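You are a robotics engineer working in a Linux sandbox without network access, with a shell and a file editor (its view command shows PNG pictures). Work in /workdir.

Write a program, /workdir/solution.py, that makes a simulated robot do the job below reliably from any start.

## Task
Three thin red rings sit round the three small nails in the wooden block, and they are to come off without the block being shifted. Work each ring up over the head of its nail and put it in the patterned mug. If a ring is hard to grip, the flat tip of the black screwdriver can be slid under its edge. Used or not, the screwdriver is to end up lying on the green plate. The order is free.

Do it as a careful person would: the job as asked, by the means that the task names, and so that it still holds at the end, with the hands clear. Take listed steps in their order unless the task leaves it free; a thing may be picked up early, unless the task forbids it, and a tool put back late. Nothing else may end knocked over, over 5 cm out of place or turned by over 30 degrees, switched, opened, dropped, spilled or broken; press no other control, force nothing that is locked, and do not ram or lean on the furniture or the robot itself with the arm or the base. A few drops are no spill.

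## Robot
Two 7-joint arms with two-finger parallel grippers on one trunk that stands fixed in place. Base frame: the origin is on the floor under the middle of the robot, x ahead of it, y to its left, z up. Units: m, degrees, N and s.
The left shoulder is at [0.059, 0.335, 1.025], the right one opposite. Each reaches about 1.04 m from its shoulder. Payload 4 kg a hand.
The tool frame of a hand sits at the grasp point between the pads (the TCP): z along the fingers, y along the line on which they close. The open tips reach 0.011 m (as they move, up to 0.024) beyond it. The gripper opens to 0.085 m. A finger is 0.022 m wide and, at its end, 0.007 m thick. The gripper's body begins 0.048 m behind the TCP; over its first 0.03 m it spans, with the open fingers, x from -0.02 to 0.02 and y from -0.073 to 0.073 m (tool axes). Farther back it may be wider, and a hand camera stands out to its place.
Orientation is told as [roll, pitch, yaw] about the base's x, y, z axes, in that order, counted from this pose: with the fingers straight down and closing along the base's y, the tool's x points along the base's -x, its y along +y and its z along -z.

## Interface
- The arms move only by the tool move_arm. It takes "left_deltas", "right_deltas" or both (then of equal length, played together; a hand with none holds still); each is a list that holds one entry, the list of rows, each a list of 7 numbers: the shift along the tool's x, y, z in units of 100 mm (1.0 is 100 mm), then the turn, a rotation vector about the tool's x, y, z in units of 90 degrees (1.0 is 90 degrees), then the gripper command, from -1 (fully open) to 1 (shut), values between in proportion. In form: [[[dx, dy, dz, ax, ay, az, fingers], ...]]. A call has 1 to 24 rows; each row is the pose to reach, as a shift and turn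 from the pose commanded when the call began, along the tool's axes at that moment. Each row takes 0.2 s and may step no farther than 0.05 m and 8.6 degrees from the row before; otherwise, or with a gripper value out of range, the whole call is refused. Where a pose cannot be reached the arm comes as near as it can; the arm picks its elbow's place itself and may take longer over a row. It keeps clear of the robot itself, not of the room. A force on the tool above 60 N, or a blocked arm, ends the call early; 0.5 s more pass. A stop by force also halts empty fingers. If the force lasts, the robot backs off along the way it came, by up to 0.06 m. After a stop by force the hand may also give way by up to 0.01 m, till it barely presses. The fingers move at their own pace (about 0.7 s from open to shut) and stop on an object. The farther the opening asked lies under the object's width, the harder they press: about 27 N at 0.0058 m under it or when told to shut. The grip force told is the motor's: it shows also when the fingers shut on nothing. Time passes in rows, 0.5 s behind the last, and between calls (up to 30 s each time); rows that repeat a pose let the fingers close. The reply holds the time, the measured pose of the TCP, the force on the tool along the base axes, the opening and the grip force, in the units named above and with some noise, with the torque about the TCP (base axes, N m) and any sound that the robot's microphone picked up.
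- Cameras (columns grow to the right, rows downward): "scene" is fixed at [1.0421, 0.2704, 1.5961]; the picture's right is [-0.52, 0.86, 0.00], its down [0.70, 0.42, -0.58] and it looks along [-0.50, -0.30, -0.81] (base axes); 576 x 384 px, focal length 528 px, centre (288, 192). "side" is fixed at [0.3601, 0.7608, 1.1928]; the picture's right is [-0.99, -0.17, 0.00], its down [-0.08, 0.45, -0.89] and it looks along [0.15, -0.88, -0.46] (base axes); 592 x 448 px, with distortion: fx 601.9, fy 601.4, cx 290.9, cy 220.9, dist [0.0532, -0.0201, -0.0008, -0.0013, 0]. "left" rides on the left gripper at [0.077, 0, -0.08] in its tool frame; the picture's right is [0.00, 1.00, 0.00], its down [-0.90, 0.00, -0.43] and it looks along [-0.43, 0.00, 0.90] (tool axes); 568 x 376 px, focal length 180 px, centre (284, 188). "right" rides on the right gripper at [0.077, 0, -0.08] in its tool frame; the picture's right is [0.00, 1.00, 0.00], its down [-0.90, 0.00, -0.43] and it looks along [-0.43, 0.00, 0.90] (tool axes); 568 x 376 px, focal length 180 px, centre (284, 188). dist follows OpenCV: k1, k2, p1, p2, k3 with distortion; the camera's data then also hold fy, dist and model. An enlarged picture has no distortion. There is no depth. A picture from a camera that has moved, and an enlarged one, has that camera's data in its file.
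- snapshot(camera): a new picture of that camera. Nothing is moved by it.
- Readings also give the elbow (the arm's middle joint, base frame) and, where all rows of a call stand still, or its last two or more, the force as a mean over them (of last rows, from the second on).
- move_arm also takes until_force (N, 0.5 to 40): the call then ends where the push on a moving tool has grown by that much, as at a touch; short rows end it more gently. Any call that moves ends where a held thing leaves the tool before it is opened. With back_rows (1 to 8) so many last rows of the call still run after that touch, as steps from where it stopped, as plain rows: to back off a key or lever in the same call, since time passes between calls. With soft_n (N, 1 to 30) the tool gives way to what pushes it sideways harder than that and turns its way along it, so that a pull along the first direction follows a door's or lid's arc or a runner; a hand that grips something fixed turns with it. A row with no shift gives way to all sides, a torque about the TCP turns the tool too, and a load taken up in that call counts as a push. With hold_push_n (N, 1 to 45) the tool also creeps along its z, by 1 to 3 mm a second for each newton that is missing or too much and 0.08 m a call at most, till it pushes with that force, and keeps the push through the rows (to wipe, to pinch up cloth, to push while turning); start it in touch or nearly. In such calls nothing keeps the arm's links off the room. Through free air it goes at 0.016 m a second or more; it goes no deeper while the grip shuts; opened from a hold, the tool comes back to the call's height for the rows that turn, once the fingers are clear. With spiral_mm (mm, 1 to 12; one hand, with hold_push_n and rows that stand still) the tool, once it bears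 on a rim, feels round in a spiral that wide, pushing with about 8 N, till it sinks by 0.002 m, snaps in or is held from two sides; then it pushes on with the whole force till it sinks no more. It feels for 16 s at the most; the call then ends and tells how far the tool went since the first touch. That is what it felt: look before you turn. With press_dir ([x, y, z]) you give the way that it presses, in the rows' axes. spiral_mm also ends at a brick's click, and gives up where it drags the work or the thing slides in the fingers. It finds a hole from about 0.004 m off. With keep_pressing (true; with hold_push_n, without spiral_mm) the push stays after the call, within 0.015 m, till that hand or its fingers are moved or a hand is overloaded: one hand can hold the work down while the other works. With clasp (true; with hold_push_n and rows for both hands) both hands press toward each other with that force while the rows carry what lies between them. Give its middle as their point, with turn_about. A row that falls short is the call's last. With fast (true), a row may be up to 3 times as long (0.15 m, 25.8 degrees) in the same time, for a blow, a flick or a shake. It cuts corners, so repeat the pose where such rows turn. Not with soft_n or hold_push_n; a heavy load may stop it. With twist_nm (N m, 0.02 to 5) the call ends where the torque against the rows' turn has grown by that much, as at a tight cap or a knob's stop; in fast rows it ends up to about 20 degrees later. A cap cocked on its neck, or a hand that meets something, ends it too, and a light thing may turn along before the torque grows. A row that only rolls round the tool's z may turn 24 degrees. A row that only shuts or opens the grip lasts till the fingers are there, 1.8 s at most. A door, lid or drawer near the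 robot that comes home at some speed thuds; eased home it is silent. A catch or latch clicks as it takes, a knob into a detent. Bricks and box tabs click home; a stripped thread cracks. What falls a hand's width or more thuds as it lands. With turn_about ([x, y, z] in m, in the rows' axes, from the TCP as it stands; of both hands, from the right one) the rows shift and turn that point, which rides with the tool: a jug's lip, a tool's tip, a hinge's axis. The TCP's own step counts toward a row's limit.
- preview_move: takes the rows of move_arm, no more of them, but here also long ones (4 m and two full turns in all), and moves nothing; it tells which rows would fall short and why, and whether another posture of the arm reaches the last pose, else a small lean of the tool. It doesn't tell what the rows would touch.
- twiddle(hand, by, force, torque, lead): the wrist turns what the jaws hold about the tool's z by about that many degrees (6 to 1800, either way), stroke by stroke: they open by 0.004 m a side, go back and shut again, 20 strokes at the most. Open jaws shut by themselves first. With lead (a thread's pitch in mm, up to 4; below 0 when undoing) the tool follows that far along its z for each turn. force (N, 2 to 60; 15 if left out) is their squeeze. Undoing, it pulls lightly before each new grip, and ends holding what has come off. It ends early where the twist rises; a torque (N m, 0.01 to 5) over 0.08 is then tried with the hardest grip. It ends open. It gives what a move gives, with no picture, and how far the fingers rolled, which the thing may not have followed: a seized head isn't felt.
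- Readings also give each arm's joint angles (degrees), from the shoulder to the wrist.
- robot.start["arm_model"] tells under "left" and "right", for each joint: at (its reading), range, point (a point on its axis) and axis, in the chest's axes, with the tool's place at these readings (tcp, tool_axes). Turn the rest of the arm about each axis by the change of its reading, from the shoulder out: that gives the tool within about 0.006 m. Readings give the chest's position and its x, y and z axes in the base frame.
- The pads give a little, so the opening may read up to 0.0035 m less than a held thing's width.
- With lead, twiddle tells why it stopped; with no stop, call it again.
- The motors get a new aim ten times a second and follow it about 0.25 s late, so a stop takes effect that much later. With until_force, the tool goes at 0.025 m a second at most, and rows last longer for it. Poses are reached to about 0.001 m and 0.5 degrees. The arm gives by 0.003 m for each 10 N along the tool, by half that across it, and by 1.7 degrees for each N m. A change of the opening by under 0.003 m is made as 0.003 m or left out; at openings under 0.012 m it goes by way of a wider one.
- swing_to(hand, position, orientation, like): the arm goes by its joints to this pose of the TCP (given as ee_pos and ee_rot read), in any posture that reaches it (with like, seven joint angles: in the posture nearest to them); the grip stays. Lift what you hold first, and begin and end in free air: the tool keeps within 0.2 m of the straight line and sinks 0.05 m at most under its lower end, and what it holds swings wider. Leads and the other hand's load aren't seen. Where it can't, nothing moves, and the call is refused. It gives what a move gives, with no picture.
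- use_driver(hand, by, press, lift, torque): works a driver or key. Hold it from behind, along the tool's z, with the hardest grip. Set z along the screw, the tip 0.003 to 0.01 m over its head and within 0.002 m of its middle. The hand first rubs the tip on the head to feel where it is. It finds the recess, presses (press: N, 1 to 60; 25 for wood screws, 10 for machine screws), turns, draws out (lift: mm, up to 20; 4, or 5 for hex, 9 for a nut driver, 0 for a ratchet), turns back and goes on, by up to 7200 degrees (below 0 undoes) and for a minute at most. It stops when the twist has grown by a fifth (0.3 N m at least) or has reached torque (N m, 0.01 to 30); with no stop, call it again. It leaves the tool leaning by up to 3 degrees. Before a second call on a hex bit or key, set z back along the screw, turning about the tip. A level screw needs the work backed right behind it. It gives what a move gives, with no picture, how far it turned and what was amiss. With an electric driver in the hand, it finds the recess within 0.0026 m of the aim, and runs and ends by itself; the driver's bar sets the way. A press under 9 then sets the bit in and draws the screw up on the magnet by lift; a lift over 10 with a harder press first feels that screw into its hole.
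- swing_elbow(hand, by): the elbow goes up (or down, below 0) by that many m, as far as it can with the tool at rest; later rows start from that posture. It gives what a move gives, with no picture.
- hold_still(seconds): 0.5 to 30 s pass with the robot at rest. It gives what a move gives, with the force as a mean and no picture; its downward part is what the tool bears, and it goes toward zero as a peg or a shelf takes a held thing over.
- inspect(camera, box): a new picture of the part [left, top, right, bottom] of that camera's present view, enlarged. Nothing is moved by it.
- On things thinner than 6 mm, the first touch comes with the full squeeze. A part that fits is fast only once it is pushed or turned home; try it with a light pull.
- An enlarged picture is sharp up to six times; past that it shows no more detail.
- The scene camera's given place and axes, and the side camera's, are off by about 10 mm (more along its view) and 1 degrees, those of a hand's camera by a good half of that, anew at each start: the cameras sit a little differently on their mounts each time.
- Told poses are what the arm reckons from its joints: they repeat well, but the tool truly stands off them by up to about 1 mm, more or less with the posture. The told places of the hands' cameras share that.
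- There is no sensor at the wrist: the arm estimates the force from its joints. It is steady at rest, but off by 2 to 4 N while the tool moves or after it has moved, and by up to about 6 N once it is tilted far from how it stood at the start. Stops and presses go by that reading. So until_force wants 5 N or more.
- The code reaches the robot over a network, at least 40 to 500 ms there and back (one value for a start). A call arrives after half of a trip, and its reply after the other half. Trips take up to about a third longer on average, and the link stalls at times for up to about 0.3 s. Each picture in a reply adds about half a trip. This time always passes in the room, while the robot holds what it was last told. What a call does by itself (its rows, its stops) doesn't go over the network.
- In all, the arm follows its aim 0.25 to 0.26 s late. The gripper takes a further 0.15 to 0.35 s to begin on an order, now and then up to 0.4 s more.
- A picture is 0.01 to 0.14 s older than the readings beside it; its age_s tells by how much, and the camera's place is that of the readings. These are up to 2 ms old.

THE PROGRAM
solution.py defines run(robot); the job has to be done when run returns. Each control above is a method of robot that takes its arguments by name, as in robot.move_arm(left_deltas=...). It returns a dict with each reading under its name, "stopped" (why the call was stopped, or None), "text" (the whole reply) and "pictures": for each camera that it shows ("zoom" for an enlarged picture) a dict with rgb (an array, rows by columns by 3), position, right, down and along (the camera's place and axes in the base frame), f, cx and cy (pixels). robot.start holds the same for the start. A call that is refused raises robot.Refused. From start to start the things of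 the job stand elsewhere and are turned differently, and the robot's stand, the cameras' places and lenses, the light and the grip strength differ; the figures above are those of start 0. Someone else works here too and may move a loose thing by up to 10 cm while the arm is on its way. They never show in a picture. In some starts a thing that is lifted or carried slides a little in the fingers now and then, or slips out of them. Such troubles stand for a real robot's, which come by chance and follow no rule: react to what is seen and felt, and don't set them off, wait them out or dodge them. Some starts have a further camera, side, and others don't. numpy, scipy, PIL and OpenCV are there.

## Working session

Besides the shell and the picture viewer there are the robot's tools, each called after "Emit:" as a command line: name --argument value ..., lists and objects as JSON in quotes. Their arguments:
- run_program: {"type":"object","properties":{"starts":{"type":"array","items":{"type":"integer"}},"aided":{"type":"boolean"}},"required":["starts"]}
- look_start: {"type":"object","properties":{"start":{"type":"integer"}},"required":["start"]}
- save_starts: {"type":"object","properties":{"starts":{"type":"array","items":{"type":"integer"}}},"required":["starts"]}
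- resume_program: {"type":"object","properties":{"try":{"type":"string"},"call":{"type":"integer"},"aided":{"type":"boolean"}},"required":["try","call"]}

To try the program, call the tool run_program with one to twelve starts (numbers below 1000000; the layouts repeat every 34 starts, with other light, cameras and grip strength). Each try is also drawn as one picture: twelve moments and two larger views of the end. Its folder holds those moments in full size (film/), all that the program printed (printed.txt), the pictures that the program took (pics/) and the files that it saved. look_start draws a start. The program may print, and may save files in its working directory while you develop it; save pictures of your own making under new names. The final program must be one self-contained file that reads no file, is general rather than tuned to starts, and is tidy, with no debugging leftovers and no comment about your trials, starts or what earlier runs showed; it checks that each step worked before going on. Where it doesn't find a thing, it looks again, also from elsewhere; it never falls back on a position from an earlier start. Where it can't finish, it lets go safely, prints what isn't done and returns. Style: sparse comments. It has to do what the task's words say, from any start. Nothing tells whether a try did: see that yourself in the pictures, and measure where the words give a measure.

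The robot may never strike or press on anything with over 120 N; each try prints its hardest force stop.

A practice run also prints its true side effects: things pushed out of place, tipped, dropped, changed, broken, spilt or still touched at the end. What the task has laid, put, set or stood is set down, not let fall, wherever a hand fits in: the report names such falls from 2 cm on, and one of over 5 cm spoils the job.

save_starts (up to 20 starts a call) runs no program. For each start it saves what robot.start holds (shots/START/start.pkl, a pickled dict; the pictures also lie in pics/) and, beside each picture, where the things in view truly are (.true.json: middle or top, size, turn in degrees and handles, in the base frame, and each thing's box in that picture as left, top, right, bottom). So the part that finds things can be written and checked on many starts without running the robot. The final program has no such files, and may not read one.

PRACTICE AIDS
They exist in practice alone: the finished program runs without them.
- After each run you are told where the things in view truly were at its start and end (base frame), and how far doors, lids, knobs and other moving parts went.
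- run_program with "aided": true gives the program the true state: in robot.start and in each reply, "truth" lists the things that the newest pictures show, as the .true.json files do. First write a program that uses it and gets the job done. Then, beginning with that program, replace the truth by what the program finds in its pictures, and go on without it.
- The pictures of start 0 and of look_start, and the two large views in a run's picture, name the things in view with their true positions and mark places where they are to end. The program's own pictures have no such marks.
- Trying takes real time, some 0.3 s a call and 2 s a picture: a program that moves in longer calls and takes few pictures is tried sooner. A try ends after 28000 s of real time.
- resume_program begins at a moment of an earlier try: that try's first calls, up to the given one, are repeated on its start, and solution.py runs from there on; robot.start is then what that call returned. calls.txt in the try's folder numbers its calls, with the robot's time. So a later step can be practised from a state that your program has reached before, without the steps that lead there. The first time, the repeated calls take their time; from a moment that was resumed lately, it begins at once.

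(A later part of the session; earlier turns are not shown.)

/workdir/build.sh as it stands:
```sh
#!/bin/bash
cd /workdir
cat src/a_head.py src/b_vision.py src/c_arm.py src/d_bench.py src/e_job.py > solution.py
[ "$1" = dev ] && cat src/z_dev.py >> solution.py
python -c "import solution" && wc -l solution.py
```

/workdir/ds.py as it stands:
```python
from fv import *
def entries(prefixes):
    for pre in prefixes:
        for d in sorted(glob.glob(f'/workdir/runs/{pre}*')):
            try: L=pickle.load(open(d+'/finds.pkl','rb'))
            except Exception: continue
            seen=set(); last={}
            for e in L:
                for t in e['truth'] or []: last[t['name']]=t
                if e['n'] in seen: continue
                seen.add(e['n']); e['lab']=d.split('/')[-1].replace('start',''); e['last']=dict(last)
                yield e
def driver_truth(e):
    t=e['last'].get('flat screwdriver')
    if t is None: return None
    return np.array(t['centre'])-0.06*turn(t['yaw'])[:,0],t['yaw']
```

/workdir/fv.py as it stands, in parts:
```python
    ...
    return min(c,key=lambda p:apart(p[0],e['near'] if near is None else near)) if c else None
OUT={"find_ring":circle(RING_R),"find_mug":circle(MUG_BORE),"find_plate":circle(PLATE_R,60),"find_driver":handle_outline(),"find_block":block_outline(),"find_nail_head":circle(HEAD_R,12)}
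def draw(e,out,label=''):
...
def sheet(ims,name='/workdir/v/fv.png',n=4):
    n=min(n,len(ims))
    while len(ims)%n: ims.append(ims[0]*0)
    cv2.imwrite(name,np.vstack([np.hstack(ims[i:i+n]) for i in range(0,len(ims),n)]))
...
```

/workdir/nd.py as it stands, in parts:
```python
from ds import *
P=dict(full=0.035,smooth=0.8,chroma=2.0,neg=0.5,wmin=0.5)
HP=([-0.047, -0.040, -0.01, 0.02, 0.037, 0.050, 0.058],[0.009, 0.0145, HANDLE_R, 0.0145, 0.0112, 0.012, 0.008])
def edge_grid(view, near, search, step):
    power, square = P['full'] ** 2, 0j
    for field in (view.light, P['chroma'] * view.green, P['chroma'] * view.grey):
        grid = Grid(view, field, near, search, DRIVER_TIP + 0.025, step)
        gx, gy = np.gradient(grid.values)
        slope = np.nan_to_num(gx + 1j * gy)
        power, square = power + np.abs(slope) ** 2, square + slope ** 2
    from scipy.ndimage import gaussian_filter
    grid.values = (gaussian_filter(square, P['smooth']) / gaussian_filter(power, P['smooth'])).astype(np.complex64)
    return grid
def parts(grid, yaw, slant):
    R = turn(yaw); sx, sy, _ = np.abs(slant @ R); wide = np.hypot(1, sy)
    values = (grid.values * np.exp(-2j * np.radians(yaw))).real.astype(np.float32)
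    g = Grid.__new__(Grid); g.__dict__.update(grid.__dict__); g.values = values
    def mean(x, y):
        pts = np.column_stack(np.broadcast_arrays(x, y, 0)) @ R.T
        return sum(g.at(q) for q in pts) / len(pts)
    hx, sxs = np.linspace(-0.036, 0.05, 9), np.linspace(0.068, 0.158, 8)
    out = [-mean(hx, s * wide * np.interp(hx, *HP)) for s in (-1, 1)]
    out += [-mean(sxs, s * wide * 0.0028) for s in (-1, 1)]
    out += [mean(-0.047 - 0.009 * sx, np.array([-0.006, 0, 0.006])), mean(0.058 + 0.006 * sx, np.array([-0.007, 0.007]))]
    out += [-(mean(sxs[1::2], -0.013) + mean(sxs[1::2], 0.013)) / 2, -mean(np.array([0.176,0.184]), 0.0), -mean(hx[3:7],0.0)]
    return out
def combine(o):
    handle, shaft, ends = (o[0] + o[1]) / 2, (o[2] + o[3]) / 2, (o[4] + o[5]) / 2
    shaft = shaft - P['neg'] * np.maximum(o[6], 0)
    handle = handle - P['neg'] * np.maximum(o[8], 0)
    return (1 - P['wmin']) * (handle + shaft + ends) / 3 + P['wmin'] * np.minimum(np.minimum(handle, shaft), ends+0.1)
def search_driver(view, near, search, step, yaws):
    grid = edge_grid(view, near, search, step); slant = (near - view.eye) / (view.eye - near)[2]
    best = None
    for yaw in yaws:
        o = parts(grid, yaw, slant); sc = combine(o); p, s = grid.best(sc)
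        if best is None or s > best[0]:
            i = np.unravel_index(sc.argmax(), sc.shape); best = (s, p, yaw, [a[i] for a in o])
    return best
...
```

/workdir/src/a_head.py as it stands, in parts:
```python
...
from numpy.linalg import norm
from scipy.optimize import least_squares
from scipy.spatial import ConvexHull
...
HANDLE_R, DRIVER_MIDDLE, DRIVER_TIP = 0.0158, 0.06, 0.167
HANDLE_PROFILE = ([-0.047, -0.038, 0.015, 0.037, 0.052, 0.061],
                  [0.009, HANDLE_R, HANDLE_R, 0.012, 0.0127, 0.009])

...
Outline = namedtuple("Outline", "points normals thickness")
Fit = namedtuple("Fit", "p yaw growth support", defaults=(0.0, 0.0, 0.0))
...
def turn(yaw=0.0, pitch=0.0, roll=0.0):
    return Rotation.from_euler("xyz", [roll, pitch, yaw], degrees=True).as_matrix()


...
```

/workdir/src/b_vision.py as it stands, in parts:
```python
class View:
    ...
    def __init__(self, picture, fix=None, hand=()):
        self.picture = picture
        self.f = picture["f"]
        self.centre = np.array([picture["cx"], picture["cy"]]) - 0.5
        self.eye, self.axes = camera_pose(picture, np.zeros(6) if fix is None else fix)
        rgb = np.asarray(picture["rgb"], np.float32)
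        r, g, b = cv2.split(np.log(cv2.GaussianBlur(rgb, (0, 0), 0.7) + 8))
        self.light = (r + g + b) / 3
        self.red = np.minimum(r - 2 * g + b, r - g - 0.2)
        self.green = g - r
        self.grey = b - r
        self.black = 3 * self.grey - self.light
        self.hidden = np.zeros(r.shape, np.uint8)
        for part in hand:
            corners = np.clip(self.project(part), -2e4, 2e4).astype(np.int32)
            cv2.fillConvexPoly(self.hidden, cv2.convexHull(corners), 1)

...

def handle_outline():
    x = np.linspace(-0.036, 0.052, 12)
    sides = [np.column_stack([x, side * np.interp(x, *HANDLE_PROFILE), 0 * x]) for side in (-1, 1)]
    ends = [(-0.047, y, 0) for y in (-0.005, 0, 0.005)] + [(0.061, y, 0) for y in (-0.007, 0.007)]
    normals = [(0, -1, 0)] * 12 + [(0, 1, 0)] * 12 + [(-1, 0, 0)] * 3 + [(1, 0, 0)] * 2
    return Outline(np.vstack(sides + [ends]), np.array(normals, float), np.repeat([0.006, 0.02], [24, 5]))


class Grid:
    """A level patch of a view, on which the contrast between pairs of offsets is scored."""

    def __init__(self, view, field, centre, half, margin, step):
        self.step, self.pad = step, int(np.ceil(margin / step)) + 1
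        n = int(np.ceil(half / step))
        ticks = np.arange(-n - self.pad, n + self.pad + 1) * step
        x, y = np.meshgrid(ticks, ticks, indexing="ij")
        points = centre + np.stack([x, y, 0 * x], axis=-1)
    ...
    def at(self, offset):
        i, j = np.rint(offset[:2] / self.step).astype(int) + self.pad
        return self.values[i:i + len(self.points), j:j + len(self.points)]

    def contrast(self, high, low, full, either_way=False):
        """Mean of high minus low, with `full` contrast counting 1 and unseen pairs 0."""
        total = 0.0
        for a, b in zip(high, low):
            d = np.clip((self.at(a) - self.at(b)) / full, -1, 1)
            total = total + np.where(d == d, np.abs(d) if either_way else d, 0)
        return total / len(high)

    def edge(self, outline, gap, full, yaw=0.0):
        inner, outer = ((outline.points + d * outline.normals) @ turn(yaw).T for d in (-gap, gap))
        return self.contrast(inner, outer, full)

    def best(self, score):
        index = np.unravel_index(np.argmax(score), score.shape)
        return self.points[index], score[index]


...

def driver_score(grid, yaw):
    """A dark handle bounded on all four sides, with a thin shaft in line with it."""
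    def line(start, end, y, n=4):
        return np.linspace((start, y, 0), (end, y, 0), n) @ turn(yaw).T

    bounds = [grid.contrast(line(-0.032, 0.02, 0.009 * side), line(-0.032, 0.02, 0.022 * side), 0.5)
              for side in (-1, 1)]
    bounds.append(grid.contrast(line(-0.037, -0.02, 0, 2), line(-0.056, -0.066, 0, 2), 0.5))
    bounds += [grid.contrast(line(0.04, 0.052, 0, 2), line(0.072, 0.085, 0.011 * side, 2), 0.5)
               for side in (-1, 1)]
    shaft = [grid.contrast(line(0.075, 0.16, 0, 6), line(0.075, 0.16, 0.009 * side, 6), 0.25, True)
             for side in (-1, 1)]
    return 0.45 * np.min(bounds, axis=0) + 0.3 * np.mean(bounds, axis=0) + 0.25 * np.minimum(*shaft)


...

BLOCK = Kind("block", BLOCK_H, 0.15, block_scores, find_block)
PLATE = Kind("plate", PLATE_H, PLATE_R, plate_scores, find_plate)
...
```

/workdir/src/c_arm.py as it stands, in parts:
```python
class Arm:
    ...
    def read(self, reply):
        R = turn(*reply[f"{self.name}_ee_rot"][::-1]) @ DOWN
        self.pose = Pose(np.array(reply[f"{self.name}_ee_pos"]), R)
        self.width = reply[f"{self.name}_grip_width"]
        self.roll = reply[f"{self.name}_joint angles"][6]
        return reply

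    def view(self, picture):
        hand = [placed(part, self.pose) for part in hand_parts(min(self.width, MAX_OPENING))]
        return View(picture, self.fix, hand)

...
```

```bash
cd /workdir && python - <<'E'
s=open('nd.py').read()
a=s.index('def parts'); b=s.index('def search_driver')
s=s[:a]+'''def parts(grid, yaw, slant):
    R = turn(yaw); sx, sy, _ = np.abs(slant @ R); wide = np.hypot(1, sy)
    values = (grid.values * np.exp(-2j * np.radians(yaw))).real.astype(np.float32)
    g = Grid.__new__(Grid); g.__dict__.update(grid.__dict__); g.values = values
    def pts(x, y): return np.column_stack(np.broadcast_arrays(x, y, 0)) @ R.T
    def mean(x, y):
        q = pts(x, y); return sum(g.at(a) for a in q) / len(q)
    hx, sxs = np.linspace(-0.036, 0.05, 9), np.linspace(0.068, 0.158, 8)
    out = [-mean(hx, s * wide * np.interp(hx, *HP)) for s in (-1, 1)]
    out += [-mean(sxs, s * wide * 0.0028) for s in (-1, 1)]
    out += [mean(-0.047 - P['eb'] * sx, np.array([-0.006, 0, 0.006])), mean(P['xf'] + P['ef'] * sx, np.array([-0.006, 0.006]))]
    out += [-(mean(sxs[1::2], -0.013) + mean(sxs[1::2], 0.013)) / 2, -mean(np.array([0.176,0.184]), 0.0), -mean(hx[3:7],0.0)]
    out += [grid.dark.contrast(pts(np.array([-0.02, 0, 0.02, 0.04]), 0.0), pts(np.array([0.085,0.085,0.11,0.11]), np.array([-1,1,-1,1]) * 0.014), 0.4)]
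    return out
def combine(o):
    m = P['side']
    handle, shaft = [(1 - m) * (a + b) / 2 + m * np.minimum(a, b) for a, b in (o[0:2], o[2:4])]
    ends = (o[4] * 3 + o[5] * 2) / 5
    shaft = shaft - P['neg'] * np.maximum(o[6], 0) - P['tip'] * np.maximum(o[7], 0)
    return (1 - P['wmin']) * (handle + shaft + P['we'] * ends + P['wd'] * o[9]) / (2 + P['we'] + P['wd']) + P['wmin'] * np.minimum(handle, shaft)
'''+s[b:]
s=s.replace("P=dict(","P=dict(side=0.5,tip=0.3,we=0.7,wd=1,eb=0.009,ef=0.006,xf=0.058,").replace("neg=0.5,wmin=0.5","neg=0.3,wmin=0.3")
s=s.replace("    return grid\ndef parts","    grid.dark = Grid(view, -view.light, near, search, DRIVER_TIP + 0.025, step)\n    return grid\ndef parts")
open('nd.py','w').write(s)
E
python nd.py 012 013;  python nd.py 012 013 full=0.02 | head -3; python nd.py 012 013 full=0.06 | head -3; python nd.py 012 013 smooth=0.5 | head -3;  python nd.py 012 013 side=1 | head -3
```

```text
51 pos 51 good; 58 neg 38 s
good scores [0.58 0.65 0.73 0.8  0.93] neg [0.32 0.39 0.48 0.51]
err along/across/yaw [[-4.9, -3.4, -1.3, 2.2, 4.6], [-2.6, -1.2, -0.1, 1.4, 1.8], [-2.0, -1.0, 0.0, 1.0, 2.0]]
012_37 26 pos 0.58 [2. 2.] -2 [ 0.67  0.46  0.82  0.81  0.73 -0.28  0.3   0.19  0.19  0.87]
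012_67 26 pos 0.63 [-4. -0.] 2 [ 0.66  0.59  0.73  0.71  0.43 -0.08  0.13 -0.08  0.11  0.9 ]
012_46 26 pos 0.64 [ 3. -0.] 2 [ 0.65  0.67  0.71  0.71  0.84 -0.63  0.1  -0.01  0.09  0.84]
013_46 26 pos 0.66 [ 4. -1.] 2 [ 0.67  0.63  0.71  0.81  0.89 -0.53  0.14 -0.01  0.21  0.89]
012_67 25 neg 0.51 [113. -17.] -10 [ 0.57  0.55  0.57  0.57  0.35 -0.47  0.17  0.02  0.26  0.83]
012_46 277 neg 0.5 [  18. -144.] -5 [ 0.64  0.42  0.68  0.65 -0.27 -0.35  0.13 -0.06  0.17  1.  ]
012_46 327 neg 0.48 [  19. -144.] -6 [ 0.61  0.45  0.46  0.68 -0.3  -0.04  0.17 -0.07  0.2   1.  ]
012_46 263 neg 0.48 [  20. -144.] -4 [ 0.55  0.42  0.63  0.64 -0.32 -0.29  0.14 -0.08  0.3   1.  ]
51 pos 51 good; 58 neg 38 s
good scores [0.6  0.67 0.76 0.83 0.95] neg [0.38 0.46 0.56 0.59]
err along/across/yaw [[-4.9, -3.7, -2.0, 0.8, 4.5], [-2.1, -1.5, -0.1, 1.4, 4.2], [-2.5, -1.0, 0.0, 1.0, 2.0]]
51 pos 51 good; 58 neg 44 s
good scores [0.54 0.58 0.66 0.74 0.88] neg [0.28 0.33 0.39 0.46]
err along/across/yaw [[-4.0, -3.0, -1.1, 2.8, 4.9], [-2.1, -1.0, -0.0, 1.4, 2.0], [-2.0, -1.0, 0.0, 1.0, 2.0]]
51 pos 51 good; 58 neg 43 s
good scores [0.6  0.66 0.73 0.81 0.94] neg [0.32 0.39 0.48 0.51]
err along/across/yaw [[-4.9, -3.7, -1.1, 1.6, 5.2], [-2.1, -1.2, -0.1, 1.5, 3.0], [-2.0, -1.0, 0.0, 1.0, 2.0]]
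51 pos 51 good; 58 neg 40 s
good scores [0.57 0.64 0.72 0.79 0.93] neg [0.29 0.38 0.46 0.51]
err along/across/yaw [[-4.0, -3.6, -1.4, 1.6, 4.5], [-2.6, -1.4, -0.1, 1.4, 2.3], [-2.0, -1.0, 0.0, 1.0, 2.0]]
```

```bash
cd /workdir && cat >> nd.py <<'E'
    ims = []; E = {(j[0]['lab'], j[0]['n']): j[0] for j in jobs}
    for r in [r for r in pos if not any(r is g for g in good)][:2] + sorted(good, key=lambda r: r[3])[:3] + sorted(neg, key=lambda r: -r[3])[:5]:
        e = dict(E[r[0], r[1]], name='find_driver'); ims.append(draw(e, (r[7], r[8]), f"{r[0]} {r[3]:.2f}"))
    sheet(ims[:8])
E
python - <<'E'
s=open('/workdir/fv.py').read()
s=s.replace('"find_driver":handle_outline()','"find_driver":Outline(np.array([(x,s*np.interp(x,*HANDLE_PROFILE,right=0.003),0) for x in np.linspace(-0.047,0.165,30) for s in (-1,1)]),0,0)')
open('/workdir/fv.py','w').write(s)
E
python nd.py 012 013 full=0.05 | head -3
```

```text
51 pos 51 good; 58 neg 41 s
good scores [0.56 0.6  0.69 0.76 0.9 ] neg [0.29 0.35 0.42 0.49]
err along/across/yaw [[-4.0, -3.0, -1.3, 2.3, 4.5], [-2.6, -1.0, -0.0, 1.4, 2.0], [-2.0, -1.0, 0.0, 1.0, 2.0]]
```

View /workdir/v/fv.png

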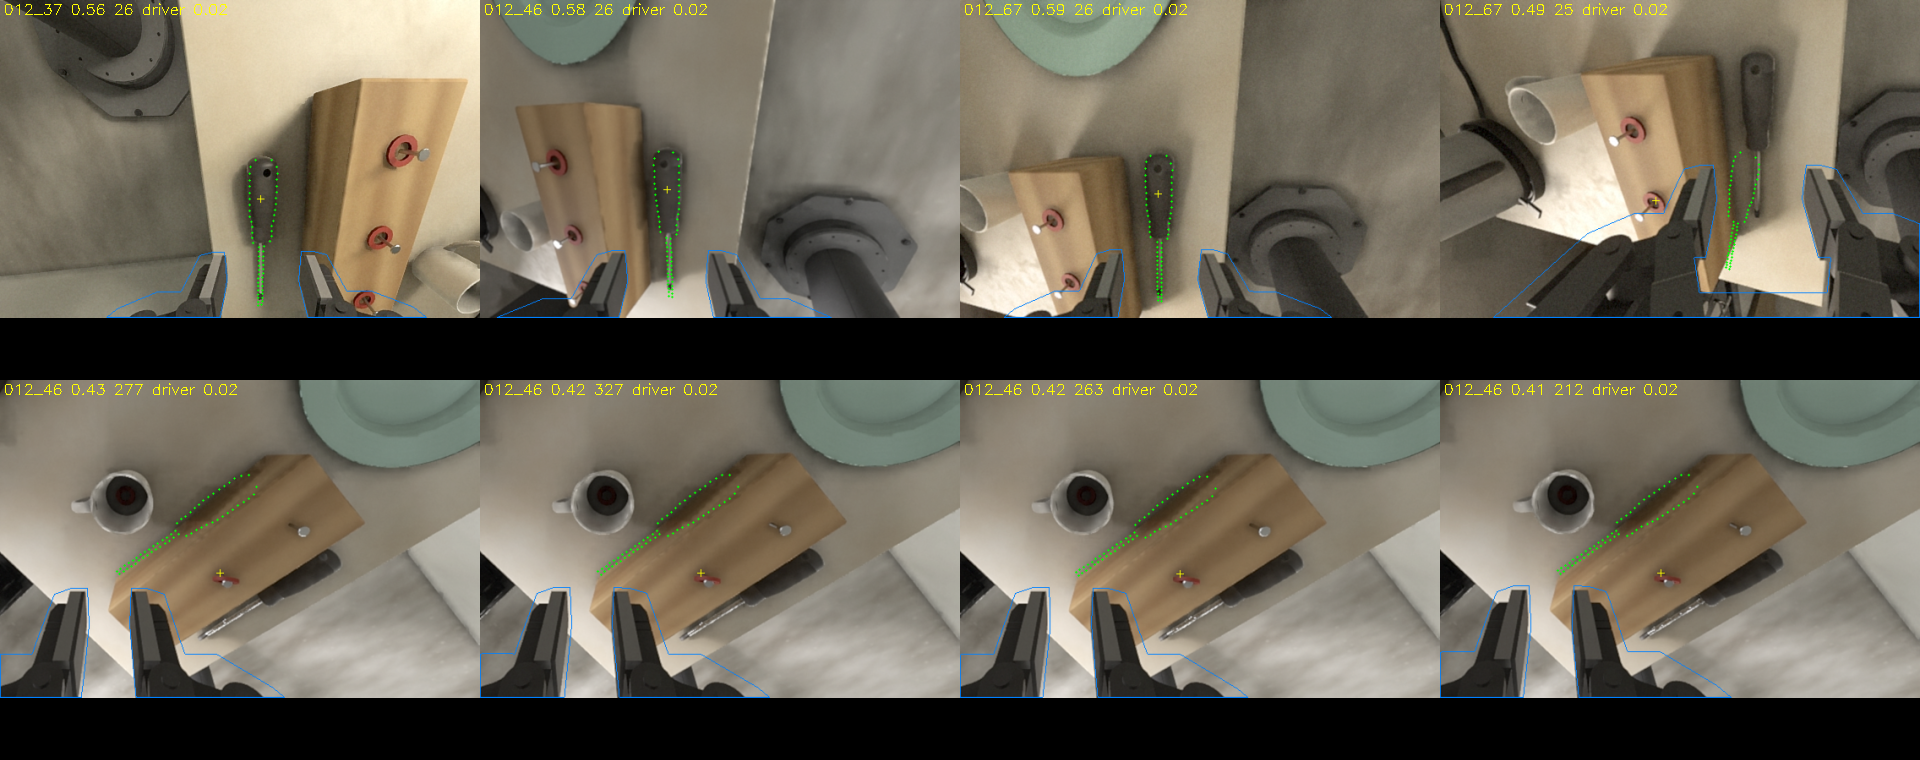

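```bash
cd /workdir && python - <<'E'
s=open('nd.py').read()
a=s.index('    return out\ndef combine'); b=s.index('def search_driver')
s=s[:a]+'''    out += [grid.dark.contrast(pts(sxs[1::2], -0.008), pts(sxs[1::2], 0.008), 0.5, True)]
    return out
def combine(o):
    handle, shaft = np.minimum(o[0], o[1]), np.minimum(o[2], o[3])
    shaft = shaft - P['neg'] * np.maximum(o[6], 0) - P['tip'] * np.maximum(o[7], 0) - P['st'] * o[10]
    cues = [handle, shaft, o[4], o[9]]
    return (1 - P['wmin']) * np.mean(cues, axis=0) + P['wmin'] * np.min(cues, axis=0)
'''+s[b:]
s=s.replace("P=dict(","P=dict(st=0.3,").replace("full=0.035","full=0.04")
open('nd.py','w').write(s)
E
python nd.py 012 013;  python nd.py 012 013 st=0 | head -3; python nd.py 012 013 neg=0 tip=0 | head -3; python nd.py 012 013 wmin=0 | head -3;  python nd.py 012 013 wmin=0.6 | head -3
```

```text
51 pos 50 good; 58 neg 44 s
good scores [0.58 0.62 0.69 0.75 0.9 ] neg [0.3  0.32 0.36 0.45]
err along/across/yaw [[-4.0, -2.0, -0.2, 4.2, 4.9], [-2.6, -1.1, 0.1, 1.7, 3.0], [-2.0, -1.0, 0.0, 1.0, 2.0]]
012_35 20 pos 0.42 [-19.  -4.] 2 [ 0.26  0.41  0.83  0.75  0.21 -0.62  0.17 -0.05  0.42  1.    0.34]
012_35 26 pos 0.58 [ 2. -0.] 0 [ 0.79  0.86  0.89  0.77  0.47 -0.11  0.22 -0.    0.52  0.67  0.35]
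012_37 26 pos 0.6 [2. 2.] -2 [ 0.61  0.49  0.78  0.77  0.67 -0.43  0.3   0.21  0.21  0.91  0.38]
013_41 20 pos 0.62 [0. 0.] -1 [ 0.79  0.85  0.78  0.77  0.76 -0.3   0.2  -0.01  0.03  0.71  0.78]
013_42 20 pos 0.62 [ 4. -1.] 0 [ 0.66  0.55  0.77  0.72  0.55 -0.54  0.2  -0.02  0.    0.94  0.32]
013_45 25 neg 0.45 [-68. 267.] 111 [ 0.21  0.2   0.51  0.46  0.81 -0.31  0.07  0.03  0.25  0.85  0.29]
012_67 25 neg 0.44 [113. -13.] -12 [ 0.45  0.59  0.58  0.59  0.44 -0.6   0.14  0.01  0.03  0.79  0.78]
012_46 239 neg 0.37 [ 122. -183.] -14 [ 0.38  0.05  0.18  0.18  0.93 -0.4  -0.12 -0.53  0.02  0.92  0.22]
012_46 304 neg 0.36 [ 122. -183.] -14 [ 0.37  0.04  0.19  0.18  0.93 -0.4  -0.11 -0.63  0.02  0.92  0.22]
51 pos 51 good; 58 neg 46 s
good scores [0.6  0.66 0.73 0.79 0.91] neg [0.33 0.36 0.4  0.52]
err along/across/yaw [[-3.0, -1.7, -0.1, 3.5, 4.9], [-1.8, -1.4, 0.2, 1.6, 3.3], [-2.0, -1.5, 0.0, 1.0, 2.0]]
51 pos 51 good; 58 neg 40 s
good scores [0.57 0.64 0.7  0.76 0.9 ] neg [0.3  0.34 0.37 0.46]
err along/across/yaw [[-4.0, -1.6, -0.3, 3.5, 4.9], [-2.6, -1.1, -0.0, 1.6, 3.0], [-2.0, -1.5, 0.0, 1.0, 2.0]]
51 pos 50 good; 58 neg 46 s
good scores [0.64 0.68 0.75 0.81 0.92] neg [0.43 0.48 0.51 0.56]
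err along/across/yaw [[-4.0, -1.6, 0.2, 3.6, 5.9], [-1.8, -1.4, -0.0, 1.2, 3.3], [-2.0, -1.0, 0.0, 1.1, 2.0]]
51 pos 51 good; 58 neg 48 s
good scores [0.52 0.55 0.64 0.69 0.88] neg [0.19 0.22 0.25 0.38]
err along/across/yaw [[-4.0, -1.8, -0.4, 4.3, 5.4], [-2.6, -1.3, 0.2, 2.3, 3.5], [-2.0, -1.5, 0.0, 1.0, 2.0]]
```

```bash
cd /workdir && python - <<'E'
p='src/b_vision.py'; s=open(p).read()
a=s.index('def driver_score(grid'); b=s.index('BLOCK = Kind')
old=s[a:b]; open('old_driver.txt','w').write(old)
s=s[:a]+'''def edge_directions(view, *patch):
    """A grid of complex numbers: twice the angle of the local slope, with a size near 1 at a sharp edge."""
    power, square = 0.04 ** 2, 0j
    for field in (view.light, 2 * view.green, 2 * view.grey):
        grid = Grid(view, field, *patch)
        dx, dy = np.gradient(grid.values)
        slope = np.nan_to_num(dx + 1j * dy)
        power, square = power + np.abs(slope) ** 2, square + slope ** 2
    grid.values = (gaussian_filter(square, 0.8) / gaussian_filter(power, 0.8)).astype(np.complex64)
    return grid


def driver_matches(view, near, search, step, yaws):
    """For each yaw, the score of a dark handle with sharp sides and butt, and a thin shaft in line."""
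    patch = near, search, DRIVER_TIP, step
    edges, dark = edge_directions(view, *patch), Grid(view, -view.light, *patch)
    on_handle, on_shaft = np.linspace(-0.036, 0.05, 9), np.linspace(0.068, 0.158, 8)

    def row(x, y):
        return np.column_stack(np.broadcast_arrays(x, y, 0.0)) @ turn(yaw).T

    def across(points):
        return -(sum(map(edges.at, points)) * np.complex64(np.exp(-2j * np.radians(yaw)))).real / len(points)

    for yaw in yaws:
        # Seen at a slant, a round thing covers more of the level plane.
        slant = np.abs((near - view.eye) @ turn(yaw)) / (view.eye - near)[2]
        sides = np.hypot(1, slant[1]) * np.array([-1, 1])
        handle = [across(row(on_handle, side * np.interp(on_handle, *HANDLE_PROFILE))) for side in sides]
        shaft = [across(row(on_shaft, side * 0.0028)) for side in sides]
        step_across = dark.contrast(row(on_shaft[1::2], -0.008), row(on_shaft[1::2], 0.008), 0.5, True)
        cues = [np.minimum(*handle), np.minimum(*shaft) - 0.3 * step_across,
                -across(row(HANDLE_PROFILE[0][0] - 0.009 * slant[0], [-0.006, 0, 0.006])),
                dark.contrast(row(on_handle[1::2], 0), row([0.085, 0.085, 0.11, 0.11], [-0.014, 0.014] * 2), 0.4)]
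        yield edges, 0.7 * np.mean(cues, axis=0) + 0.3 * np.min(cues, axis=0)


def driver_scores(view, near, search, step):
    grids, scores = zip(*driver_matches(view, near, search, step, range(0, 360, 6)))
    return grids[0], np.max(scores, axis=0)


def find_driver(view, near, search):
    p, yaw = near, 0.0
    for reach, step, turns in ((search, 0.002, np.arange(-180, 180, 3)), (0.025, 0.001, np.arange(-4, 4.5, 0.5))):
        found = [grid.best(score) for grid, score in driver_matches(view, p, reach, step, yaw + turns)]
        index = np.argmax([score for _, score in found])
        (p, score), yaw = found[index], yaw + turns[index]
    return Fit(p, yaw, 0.0, score) if score > 0.5 else None


'''+s[b:]
a=s.index('def handle_outline'); b=s.index('class Grid')
s=s[:a]+s[b:]
s=s.replace("        self.black = 3 * self.grey - self.light\n","")
open(p,'w').write(s)
p='src/a_head.py'; s=open(p).read()
s=s.replace('''HANDLE_PROFILE = ([-0.047, -0.038, 0.015, 0.037, 0.052, 0.061],
                  [0.009, HANDLE_R, HANDLE_R, 0.012, 0.0127, 0.009])''','''HANDLE_PROFILE = ([-0.047, -0.04, -0.01, 0.02, 0.037, 0.05, 0.058],
                  [0.009, 0.0145, HANDLE_R, 0.0145, 0.0112, 0.012, 0.008])''')
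s=s.replace("from scipy.optimize","from scipy.ndimage import gaussian_filter\nfrom scipy.optimize")
open(p,'w').write(s)
E
./build.sh dev; cat t3.py; time python ev.py driver 012 013 011 009
```

```text
1164 solution.py
import sys,time
exec(open('src/a_head.py').read()+open('src/b_vision.py').read())
from summ import *
import os
bad=0
for s in sorted(int(a) for a in os.listdir('shots')):
    st=pickle.load(open(f'shots/{s}/start.pkl','rb'))
    T={t['name']:t for t in truth(s)}
    views=[View(st['pictures']['scene'])]
    for h in ['left','right']:
        pose=Pose(np.array(st[h+'_ee_pos']),turn(*st[h+'_ee_rot'][::-1])@DOWN)
        views.append(View(st['pictures'][h],None,[placed(p,pose) for p in hand_parts(0.085)]))
    rows=[find_ring_row(v) for v in views]
    bc=np.array(T['blocking with nails']['centre']);bc[2]=0.749
    o=f'{s:3d} '+' '.join('none' if r is None else str(np.round((r[1]-bc)*1000).astype(int)) for r in rows)
    c=np.median([r[1] for r in rows if r is not None],axis=0); tz=c[2]-0.091
    def tr(n,off):
        t=T[n];a=np.radians(t['yaw']);return np.array(t['centre'])+off*np.array([np.cos(a),np.sin(a),0])
    t0=time.time()
    for n,f,z,off in (('plate',PLATE,PLATE_H,0),('mug',MUG,MUG_H,-0.016),('flat screwdriver',DRIVER,HANDLE_R,-0.06)):
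        P=likely_places(f,views,at_height(c,tz+z),0.48)
        e=[int(apart(p,tr(n,off))*1000) for p in P]
        o+=f' | {n[:5]} {e[0]}'+(f' BAD {e}' if e[0]>35 else '')
    print(o,round(time.time()-t0,1))
012_38 26 0.02 ERR [-3.9 -0.8] 0 [0.     0.8232]
012_46 38 0.13 MISS
012_46 44 0.02 ERR [ 4.1 -0.9] 2 [0.     0.6405]
012_67 26 0.02 ERR [4.2 0.3] 0 [0.     0.6756]
013_42 26 0.02 ERR [ 4.9 -0.7] 0 [0.     0.7172]
013_44 26 0.02 ERR [5.1 1.8] 0 [0.     0.7281]
013_46 26 0.02 ERR [ 4.3 -1.3] 2 [0.     0.6994]
011_1 19 0.02 MISS
011_1 26 0.02 MISS
011_1 87 0.02 MISS
011_1 88 0.13 MISS
011_1 96 0.02 MISS
011_1 97 0.13 MISS
011_1 110 0.04 ERR [-339.3  472.8] 144 [0.   0.64]
011_1 123 0.02 MISS
011_1 124 0.13 MISS
011_1 141 0.02 MISS
011_1 142 0.13 MISS
011_1 155 0.04 ERR [-336.3  473.8] 146 [0.     0.5956]
011_1 168 0.02 MISS
011_1 169 0.13 MISS
011_1 186 0.02 MISS
011_1 187 0.13 MISS
011_1 200 0.04 ERR [-337.3  473.8] 145 [0.     0.5725]
011_1 213 0.02 MISS
011_1 214 0.13 MISS
011_1 231 0.02 MISS
011_1 232 0.13 MISS
011_1 245 0.04 ERR [-338.3  473.8] 144 [0.     0.6189]
011_1 258 0.02 MISS
011_1 259 0.13 MISS
011_1 276 0.02 MISS
011_1 277 0.13 MISS
011_1 290 0.04 ERR [-336.3  473.8] 145 [0.    0.614]
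011_1 300 0.04 ERR [ 1.1 -4.4] 2 [0.     0.8845]
011_1 303 0.02 MISS
011_1 304 0.13 MISS
011_1 321 0.02 MISS
011_1 322 0.13 MISS
011_17 27 0.02 ERR [-4.3 -0. ] -1 [0.    0.812]
011_17 44 0.02 ERR [-6.7  0.5] 0 [0.     0.8248]
011_17 45 0.13 ERR [-6.5 -0.4] 0 [0.     0.7916]
011_17 48 0.02 ERR [-4.3 -0.9] 1 [0.     0.7209]
011_17 52 0.04 ERR [335.8 470.7] 57 [0.     0.6659]
011_17 53 0.04 ERR [-4.1  0.7] 0 [0.     0.7221]
011_17 57 0.02 ERR [-3.5 -3.8] 0 [0.     0.8102]
011_17 58 0.13 ERR [-3.5 -3.8] 0 [0.     0.8107]
011_17 61 0.04 ERR [338.  470.3] 58 [0.     0.7935]
011_17 66 0.02 ERR [-18.3  -6.7] 0 [0.     0.7642]
011_17 67 0.13 ERR [-16.3  -6.2] 0 [0.     0.7484]
011_17 72 0.04 ERR [-21.9 -10.3] 1 [0.     0.7269]
011_17 75 0.02 MISS
011_17 76 0.13 MISS
011_17 84 0.02 ERR [ -6.7 -15. ] 2 [0.     0.6394]
011_17 85 0.13 ERR [ -6.7 -15. ] 2 [0.     0.6341]
011_17 88 0.04 ERR [317.  483.3] 65 [0.     0.6164]
011_17 89 0.04 ERR [-20.9 -21.4] 2 [0.     0.5837]
011_17 93 0.02 ERR [-4.6  0.1] 0 [0.     0.7681]
011_17 97 0.04 ERR [334.4 468.3] 57 [0.     0.6742]
011_17 102 0.02 ERR [-3.5 -3.8] 0 [0.     0.8057]
011_17 103 0.13 ERR [-1.3 -4.2] 0 [0.     0.7582]
011_17 106 0.04 ERR [323.9 476.8] 60 [0.     0.7426]
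011_17 111 0.02 ERR [-16.1  -7.2] 1 [0.     0.7474]
011_17 112 0.13 ERR [-19.2  -7. ] 1 [0.     0.7177]
011_17 116 0.04 ERR [-25.  -10.1] 1 [0.     0.7189]
011_17 120 0.02 MISS
011_17 121 0.13 MISS
011_17 129 0.02 ERR [ -6.7 -15. ] 2 [0.     0.6343]
011_17 130 0.13 ERR [ -6.7 -15. ] 2 [0.    0.663]
011_17 133 0.04 ERR [317.5 481.3] 66 [0.     0.5904]
011_17 134 0.04 ERR [-11.7 -21. ] 1 [0.    0.602]
011_17 142 0.04 ERR [334.6 471.4] 57 [0.     0.7295]
011_17 154 0.13 ERR [436.8 382.7] 155 [0.     0.5112]
011_17 200 0.13 ERR [350.2 464. ] 71 [0.     0.5395]
011_17 203 0.04 ERR [338.5 470. ] 62 [0.     0.5176]
011_17 204 0.04 MISS
011_17 209 0.13 ERR [395.4 430.6] 72 [0.     0.5061]
011_17 220 0.02 ERR [444.2 516.4] 59 [0.     0.5133]
011_17 233 0.04 ERR [312.3 486.8] 66 [0.     0.5279]
011_17 257 0.13 ERR [318.7 467.2] 55 [0.    0.544]
011_17 260 0.04 ERR [310.9 468.9] 54 [0.     0.7413]
011_17 262 0.04 ERR [320.4 464.2] 58 [0.     0.5814]
011_17 279 0.04 ERR [313.8 485.2] 63 [0.    0.513]
011_17 302 0.13 ERR [316.2 468.7] 71 [0.    0.523]
011_17 305 0.04 ERR [290.7 474.8] 57 [0.     0.7264]
011_33 26 0.13 ERR [  5.7 -47.9] 8 [0.     0.5078]
011_33 53 0.02 ERR [ 4.3 -0. ] 0 [0.     0.8427]
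011_33 54 0.13 ERR [ 4.3 -0. ] 0 [0.     0.8696]
011_33 66 0.02 MISS
011_33 67 0.13 MISS
011_33 75 0.02 MISS
011_33 76 0.13 MISS
011_33 81 0.04 ERR [ 65.4 606.7] 82 [0.     0.6031]
011_33 95 0.13 ERR [160.6 651.1] 96 [0.     0.5709]
011_33 100 0.04 ERR [ -3.9 -14.1] 2 [0.     0.6397]
011_33 103 0.02 ERR [ 74.3 608.6] 86 [0.     0.5372]
011_33 104 0.13 ERR [ 34.  609.4] 89 [0.     0.5673]
011_33 113 0.13 ERR [214.3 614.3] 95 [0.     0.5349]
011_33 117 0.04 ERR [-11.7  -7.7] 1 [0.     0.7266]
011_33 122 0.13 ERR [151.4 605.1] 87 [0.     0.8074]
011_33 140 0.13 ERR [159.9 651.8] 95 [0.     0.5196]
011_33 145 0.04 ERR [ -4.6 -14.8] 2 [0.    0.622]
011_33 148 0.02 ERR [ 76.4 610.8] 83 [0.     0.5194]
011_33 149 0.13 ERR [ 33.3 608.6] 88 [0.     0.5993]
011_33 158 0.13 ERR [210.8 610.8] 94 [0.     0.5468]
011_33 163 0.04 ERR [-12.4  -8.4] 1 [0.     0.7177]
011_33 167 0.13 ERR [152.1 605.8] 87 [0.     0.7581]
011_33 185 0.13 ERR [159.9 651.8] 96 [0.    0.537]
011_33 193 0.02 ERR [ 75.7 610.1] 83 [0.     0.5424]
011_33 194 0.13 ERR [ 35.4 610.8] 86 [0.     0.5798]
011_33 203 0.13 ERR [221.4 611.5] 100 [0.     0.5621]
011_4 38 0.02 ERR [ 5.2 -2.8] 1 [0.     0.6925]
011_4 49 0.02 ERR [-8.2  0.4] 0 [0.     0.7824]
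011_4 63 0.02 ERR [-6.6 -0.1] 0 [0.     0.8259]
011_4 64 0.13 ERR [-7.6 -0.3] 1 [0.     0.7678]
011_4 75 0.13 ERR [125.2 -47.8] -171 [0.     0.5799]
011_4 78 0.04 ERR [-1.9  5.3] -2 [0.     0.6402]
011_4 84 0.13 ERR [-2.4  3.8] -1 [0.     0.6773]
011_4 93 0.13 MISS
011_4 103 0.02 ERR [-7.1 -0.6] 0 [0.     0.8219]
011_4 104 0.13 ERR [-8.1 -0.8] 0 [0.     0.7174]
011_4 114 0.13 ERR [126.7 -48.2] -171 [0.     0.5466]
011_4 117 0.04 ERR [-1.3  5.1] -2 [0.     0.6023]
011_4 132 0.13 MISS
011_4 142 0.02 ERR [-8.4 -0.3] 0 [0.     0.7976]
011_4 143 0.13 ERR [-6.5  0.1] 0 [0.     0.7057]
011_4 154 0.13 ERR [126.4 -47.2] -170 [0.     0.5462]
011_4 157 0.04 ERR [-2.2  5.5] -2 [0.    0.668]
011_4 172 0.13 MISS
011_4 175 0.04 MISS
011_4 181 0.13 ERR [ 4.5 -7.6] 2 [0.     0.5143]
011_4 184 0.04 MISS
011_4 190 0.13 MISS
011_4 193 0.04 MISS
011_4 199 0.13 ERR [127.4 -47. ] -171 [0.     0.5715]
011_4 202 0.04 ERR [-2.2  5.5] -2 [0.     0.6735]
011_4 208 0.13 ERR [-2.9  3.1] 0 [0.     0.6401]
011_4 217 0.13 MISS
011_4 227 0.02 ERR [-8.5  0.2] 0 [0.     0.8186]
009_0 26 0.02 ERR [-4.6 -1.6] 0 [0.    0.729]
009_0 27 0.13 ERR [-4.6 -1.6] 0 [0.     0.7086]
009_0 62 0.02 ERR [-4.1 -0.8] -3 [0.     0.8001]
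219 err/support/growth percentiles 0 5 50 95 100
 [[0.0000e+00 8.8000e-01 3.5100e+00 6.1332e+02 6.8119e+02]
 [5.0000e-01 5.3000e-01 7.3000e-01 8.8000e-01 9.0000e-01]
 [0.0000e+00 0.0000e+00 0.0000e+00 0.0000e+00 0.0000e+00]]
real	5m34.109s
user	5m30.270s
sys	0m5.972s
```

```bash
cd /workdir && ls && wc -l src/*.py && cat build.sh && cat src/a_head.py
```

```text
build.sh
ds.py
ev.py
exp
fv.py
hv.py
lg.sh
mont.py
nd.py
old_driver.txt
pics
runs
shots
solution.py
src
start0
summ.py
summ2.py
summ3.py
t1.py
t10.py
t2.py
t3.py
t4.py
t5.py
t6.py
t7.py
t8.py
t9.py
tile.py
v
  145 src/a_head.py
  306 src/b_vision.py
  114 src/c_arm.py
  177 src/d_bench.py
  335 src/e_job.py
   87 src/z_dev.py
 1164 total
#!/bin/bash
cd /workdir
cat src/a_head.py src/b_vision.py src/c_arm.py src/d_bench.py src/e_job.py > solution.py
[ "$1" = dev ] && cat src/z_dev.py >> solution.py
python -c "import solution" && wc -l solution.py
"""Lay the screwdriver on the plate, and lift the three rings off their nails into the mug."""
import heapq
from collections import namedtuple
from contextlib import suppress
from itertools import combinations, product

import cv2
import numpy as np
from numpy.linalg import norm
from scipy.ndimage import gaussian_filter
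from scipy.optimize import least_squares
from scipy.spatial import ConvexHull
from scipy.spatial.transform import Rotation

# Sizes of the things, in metres. Angles are in degrees throughout.
RING_R, RING_H = 0.0125, 0.0035
NAIL_H, HEAD_R, NAIL_PITCH = 0.0235, 0.0042, 0.08
BLOCK_L, BLOCK_W, BLOCK_H = 0.26, 0.089, 0.089
MUG_R, MUG_BORE, MUG_H = 0.034, 0.0308, 0.081
PLATE_R, PLATE_H = 0.115, 0.022
PLATE_PROFILE = ([0.058, 0.075, PLATE_R], [0.006, 0.016, PLATE_H])
# The screwdriver's origin is the place where it is gripped; its x runs toward the tip.
HANDLE_R, DRIVER_MIDDLE, DRIVER_TIP = 0.0158, 0.06, 0.167
HANDLE_PROFILE = ([-0.047, -0.04, -0.01, 0.02, 0.037, 0.05, 0.058],
                  [0.009, 0.0145, HANDLE_R, 0.0145, 0.0112, 0.012, 0.008])

MAX_OPENING, WRIST_LENGTH, WRIST_RANGE, ROLL_RANGE = 0.085, 0.31, (0.265, 0.72), 165
RING_OPEN, RING_GRIP, RING_RELEASE, RING_RIDE = 0.036, 0.020, 0.029, 0.0013
DRIVER_OPEN, DRIVER_OFFSET, DRIVER_REST = 0.046, 0.048, 0.029
UP = np.array([0.0, 0.0, 1.0])
DOWN = np.diag([-1.0, 1.0, -1.0])

Pose = namedtuple("Pose", "p R")
Outline = namedtuple("Outline", "points normals thickness")
Fit = namedtuple("Fit", "p yaw growth support", defaults=(0.0, 0.0, 0.0))
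Kind = namedtuple("Kind", "name height radius scores find")


class Setback(Exception):
    """A step did not work; it may be tried again."""


def turn(yaw=0.0, pitch=0.0, roll=0.0):
    return Rotation.from_euler("xyz", [roll, pitch, yaw], degrees=True).as_matrix()


def tilt(lean):
    return Rotation.from_rotvec([lean[1], -lean[0], 0.0], degrees=True).as_matrix()


def facing(stance):
    """The hand's orientation for a stance: its yaw, and the fingers' lean toward x and y."""
    return tilt(stance[1:]) @ turn(stance[0]) @ DOWN


def stance_of(R):
    level = norm(R[:2, 2])
    lean = R[:2, 2] * np.degrees(np.arctan2(level, -R[2, 2])) / max(level, 1e-9)
    return np.append(heading(-tilt(lean).T @ R[:, 0]), lean)


def angle_between(a, b):
    return np.degrees(np.arccos(np.clip((np.trace(a.T @ b) - 1) / 2, -1.0, 1.0)))


def wrap(angle):
    return (angle + 180.0) % 360.0 - 180.0


def heading(v):
    return np.degrees(np.arctan2(v[1], v[0]))


def at_height(p, z):
    return np.array([p[0], p[1], z])


def apart(a, b):
    return norm(np.subtract(a, b)[..., :2], axis=-1)


def shifted(pose, by):
    return Pose(pose.p + by, pose.R)


def raised_to(pose, z):
    return Pose(at_height(pose.p, z), pose.R)


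def backed(pose, by):
    return shifted(pose, -by * pose.R[:, 2])


def backed_to(pose, z):
    return backed(pose, (pose.p[2] - z) / pose.R[2, 2])


def placed(points, pose):
    return points @ pose.R.T + pose.p


def spokes(n):
    a = np.arange(n) * 2 * np.pi / n
    return np.stack([np.cos(a), np.sin(a), np.zeros(n)], axis=1)


def box_points(low, high, n=3):
    return np.array(list(product(*(np.linspace(a, b, n) for a, b in zip(low, high)))))


def tip_reach(opening):
    """How far the fingertips stand beyond the TCP; they swing forward as they close."""
    return np.sqrt(0.0575 ** 2 - (0.037 - (MAX_OPENING - opening) / 2) ** 2) - 0.033


def hand_parts(opening):
    """Surface points of the hand in its tool frame, as a list of convex parts."""
    tip, gap = tip_reach(opening), opening / 2
    # Sections through a finger: z, inner y, outer y, half width.
    pad = [(tip, gap, gap + 0.007, 0.011), (tip - 0.004, gap, gap + 0.014, 0.011),
           (tip - 0.036, gap, gap + 0.015, 0.011)]
    links = [(tip - 0.037, gap + 0.005, gap + 0.024, 0.014), (tip - 0.051, gap, gap + 0.032, 0.019),
             (-0.075, 0.01, 0.068, 0.02)]
    parts = []
    for sections, side in product((pad, links), (-1, 1)):
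        levels = np.vstack([np.linspace(a, b, 2 + int((a[0] - b[0]) / 0.007))
                            for a, b in zip(sections, sections[1:])])
        parts.append(np.array([(x, side * y, z) for z, inner, outer, half in levels
                               for x in (-half, 0, half) for y in (inner, outer)]))
    parts.append(box_points((-0.02, -0.03, -0.075), (0.02, 0.03, -0.048)))
    return parts


def hand_points(opening):
    wrist = [0.047 * spokes(12) - z * UP for z in np.arange(0.08, 0.36, 0.03)]
    cameras = [box_points((0.06, -0.018, -0.12), (0.102, 0.018, -0.074)),
               box_points((0.04, -0.047, -0.19), (0.088, 0.047, -0.14)),
               box_points((-0.068, -0.022, -0.14), (-0.04, 0.022, -0.085))]
    return np.vstack(hand_parts(opening) + wrist + cameras)


def driver_points():
    girth = spokes(8)[:, [2, 0, 1]]
    return np.vstack([girth * np.interp(x, *HANDLE_PROFILE, right=0.004) + [x, 0, 0]
                      for x in np.linspace(HANDLE_PROFILE[0][0], DRIVER_TIP, 22)])
```

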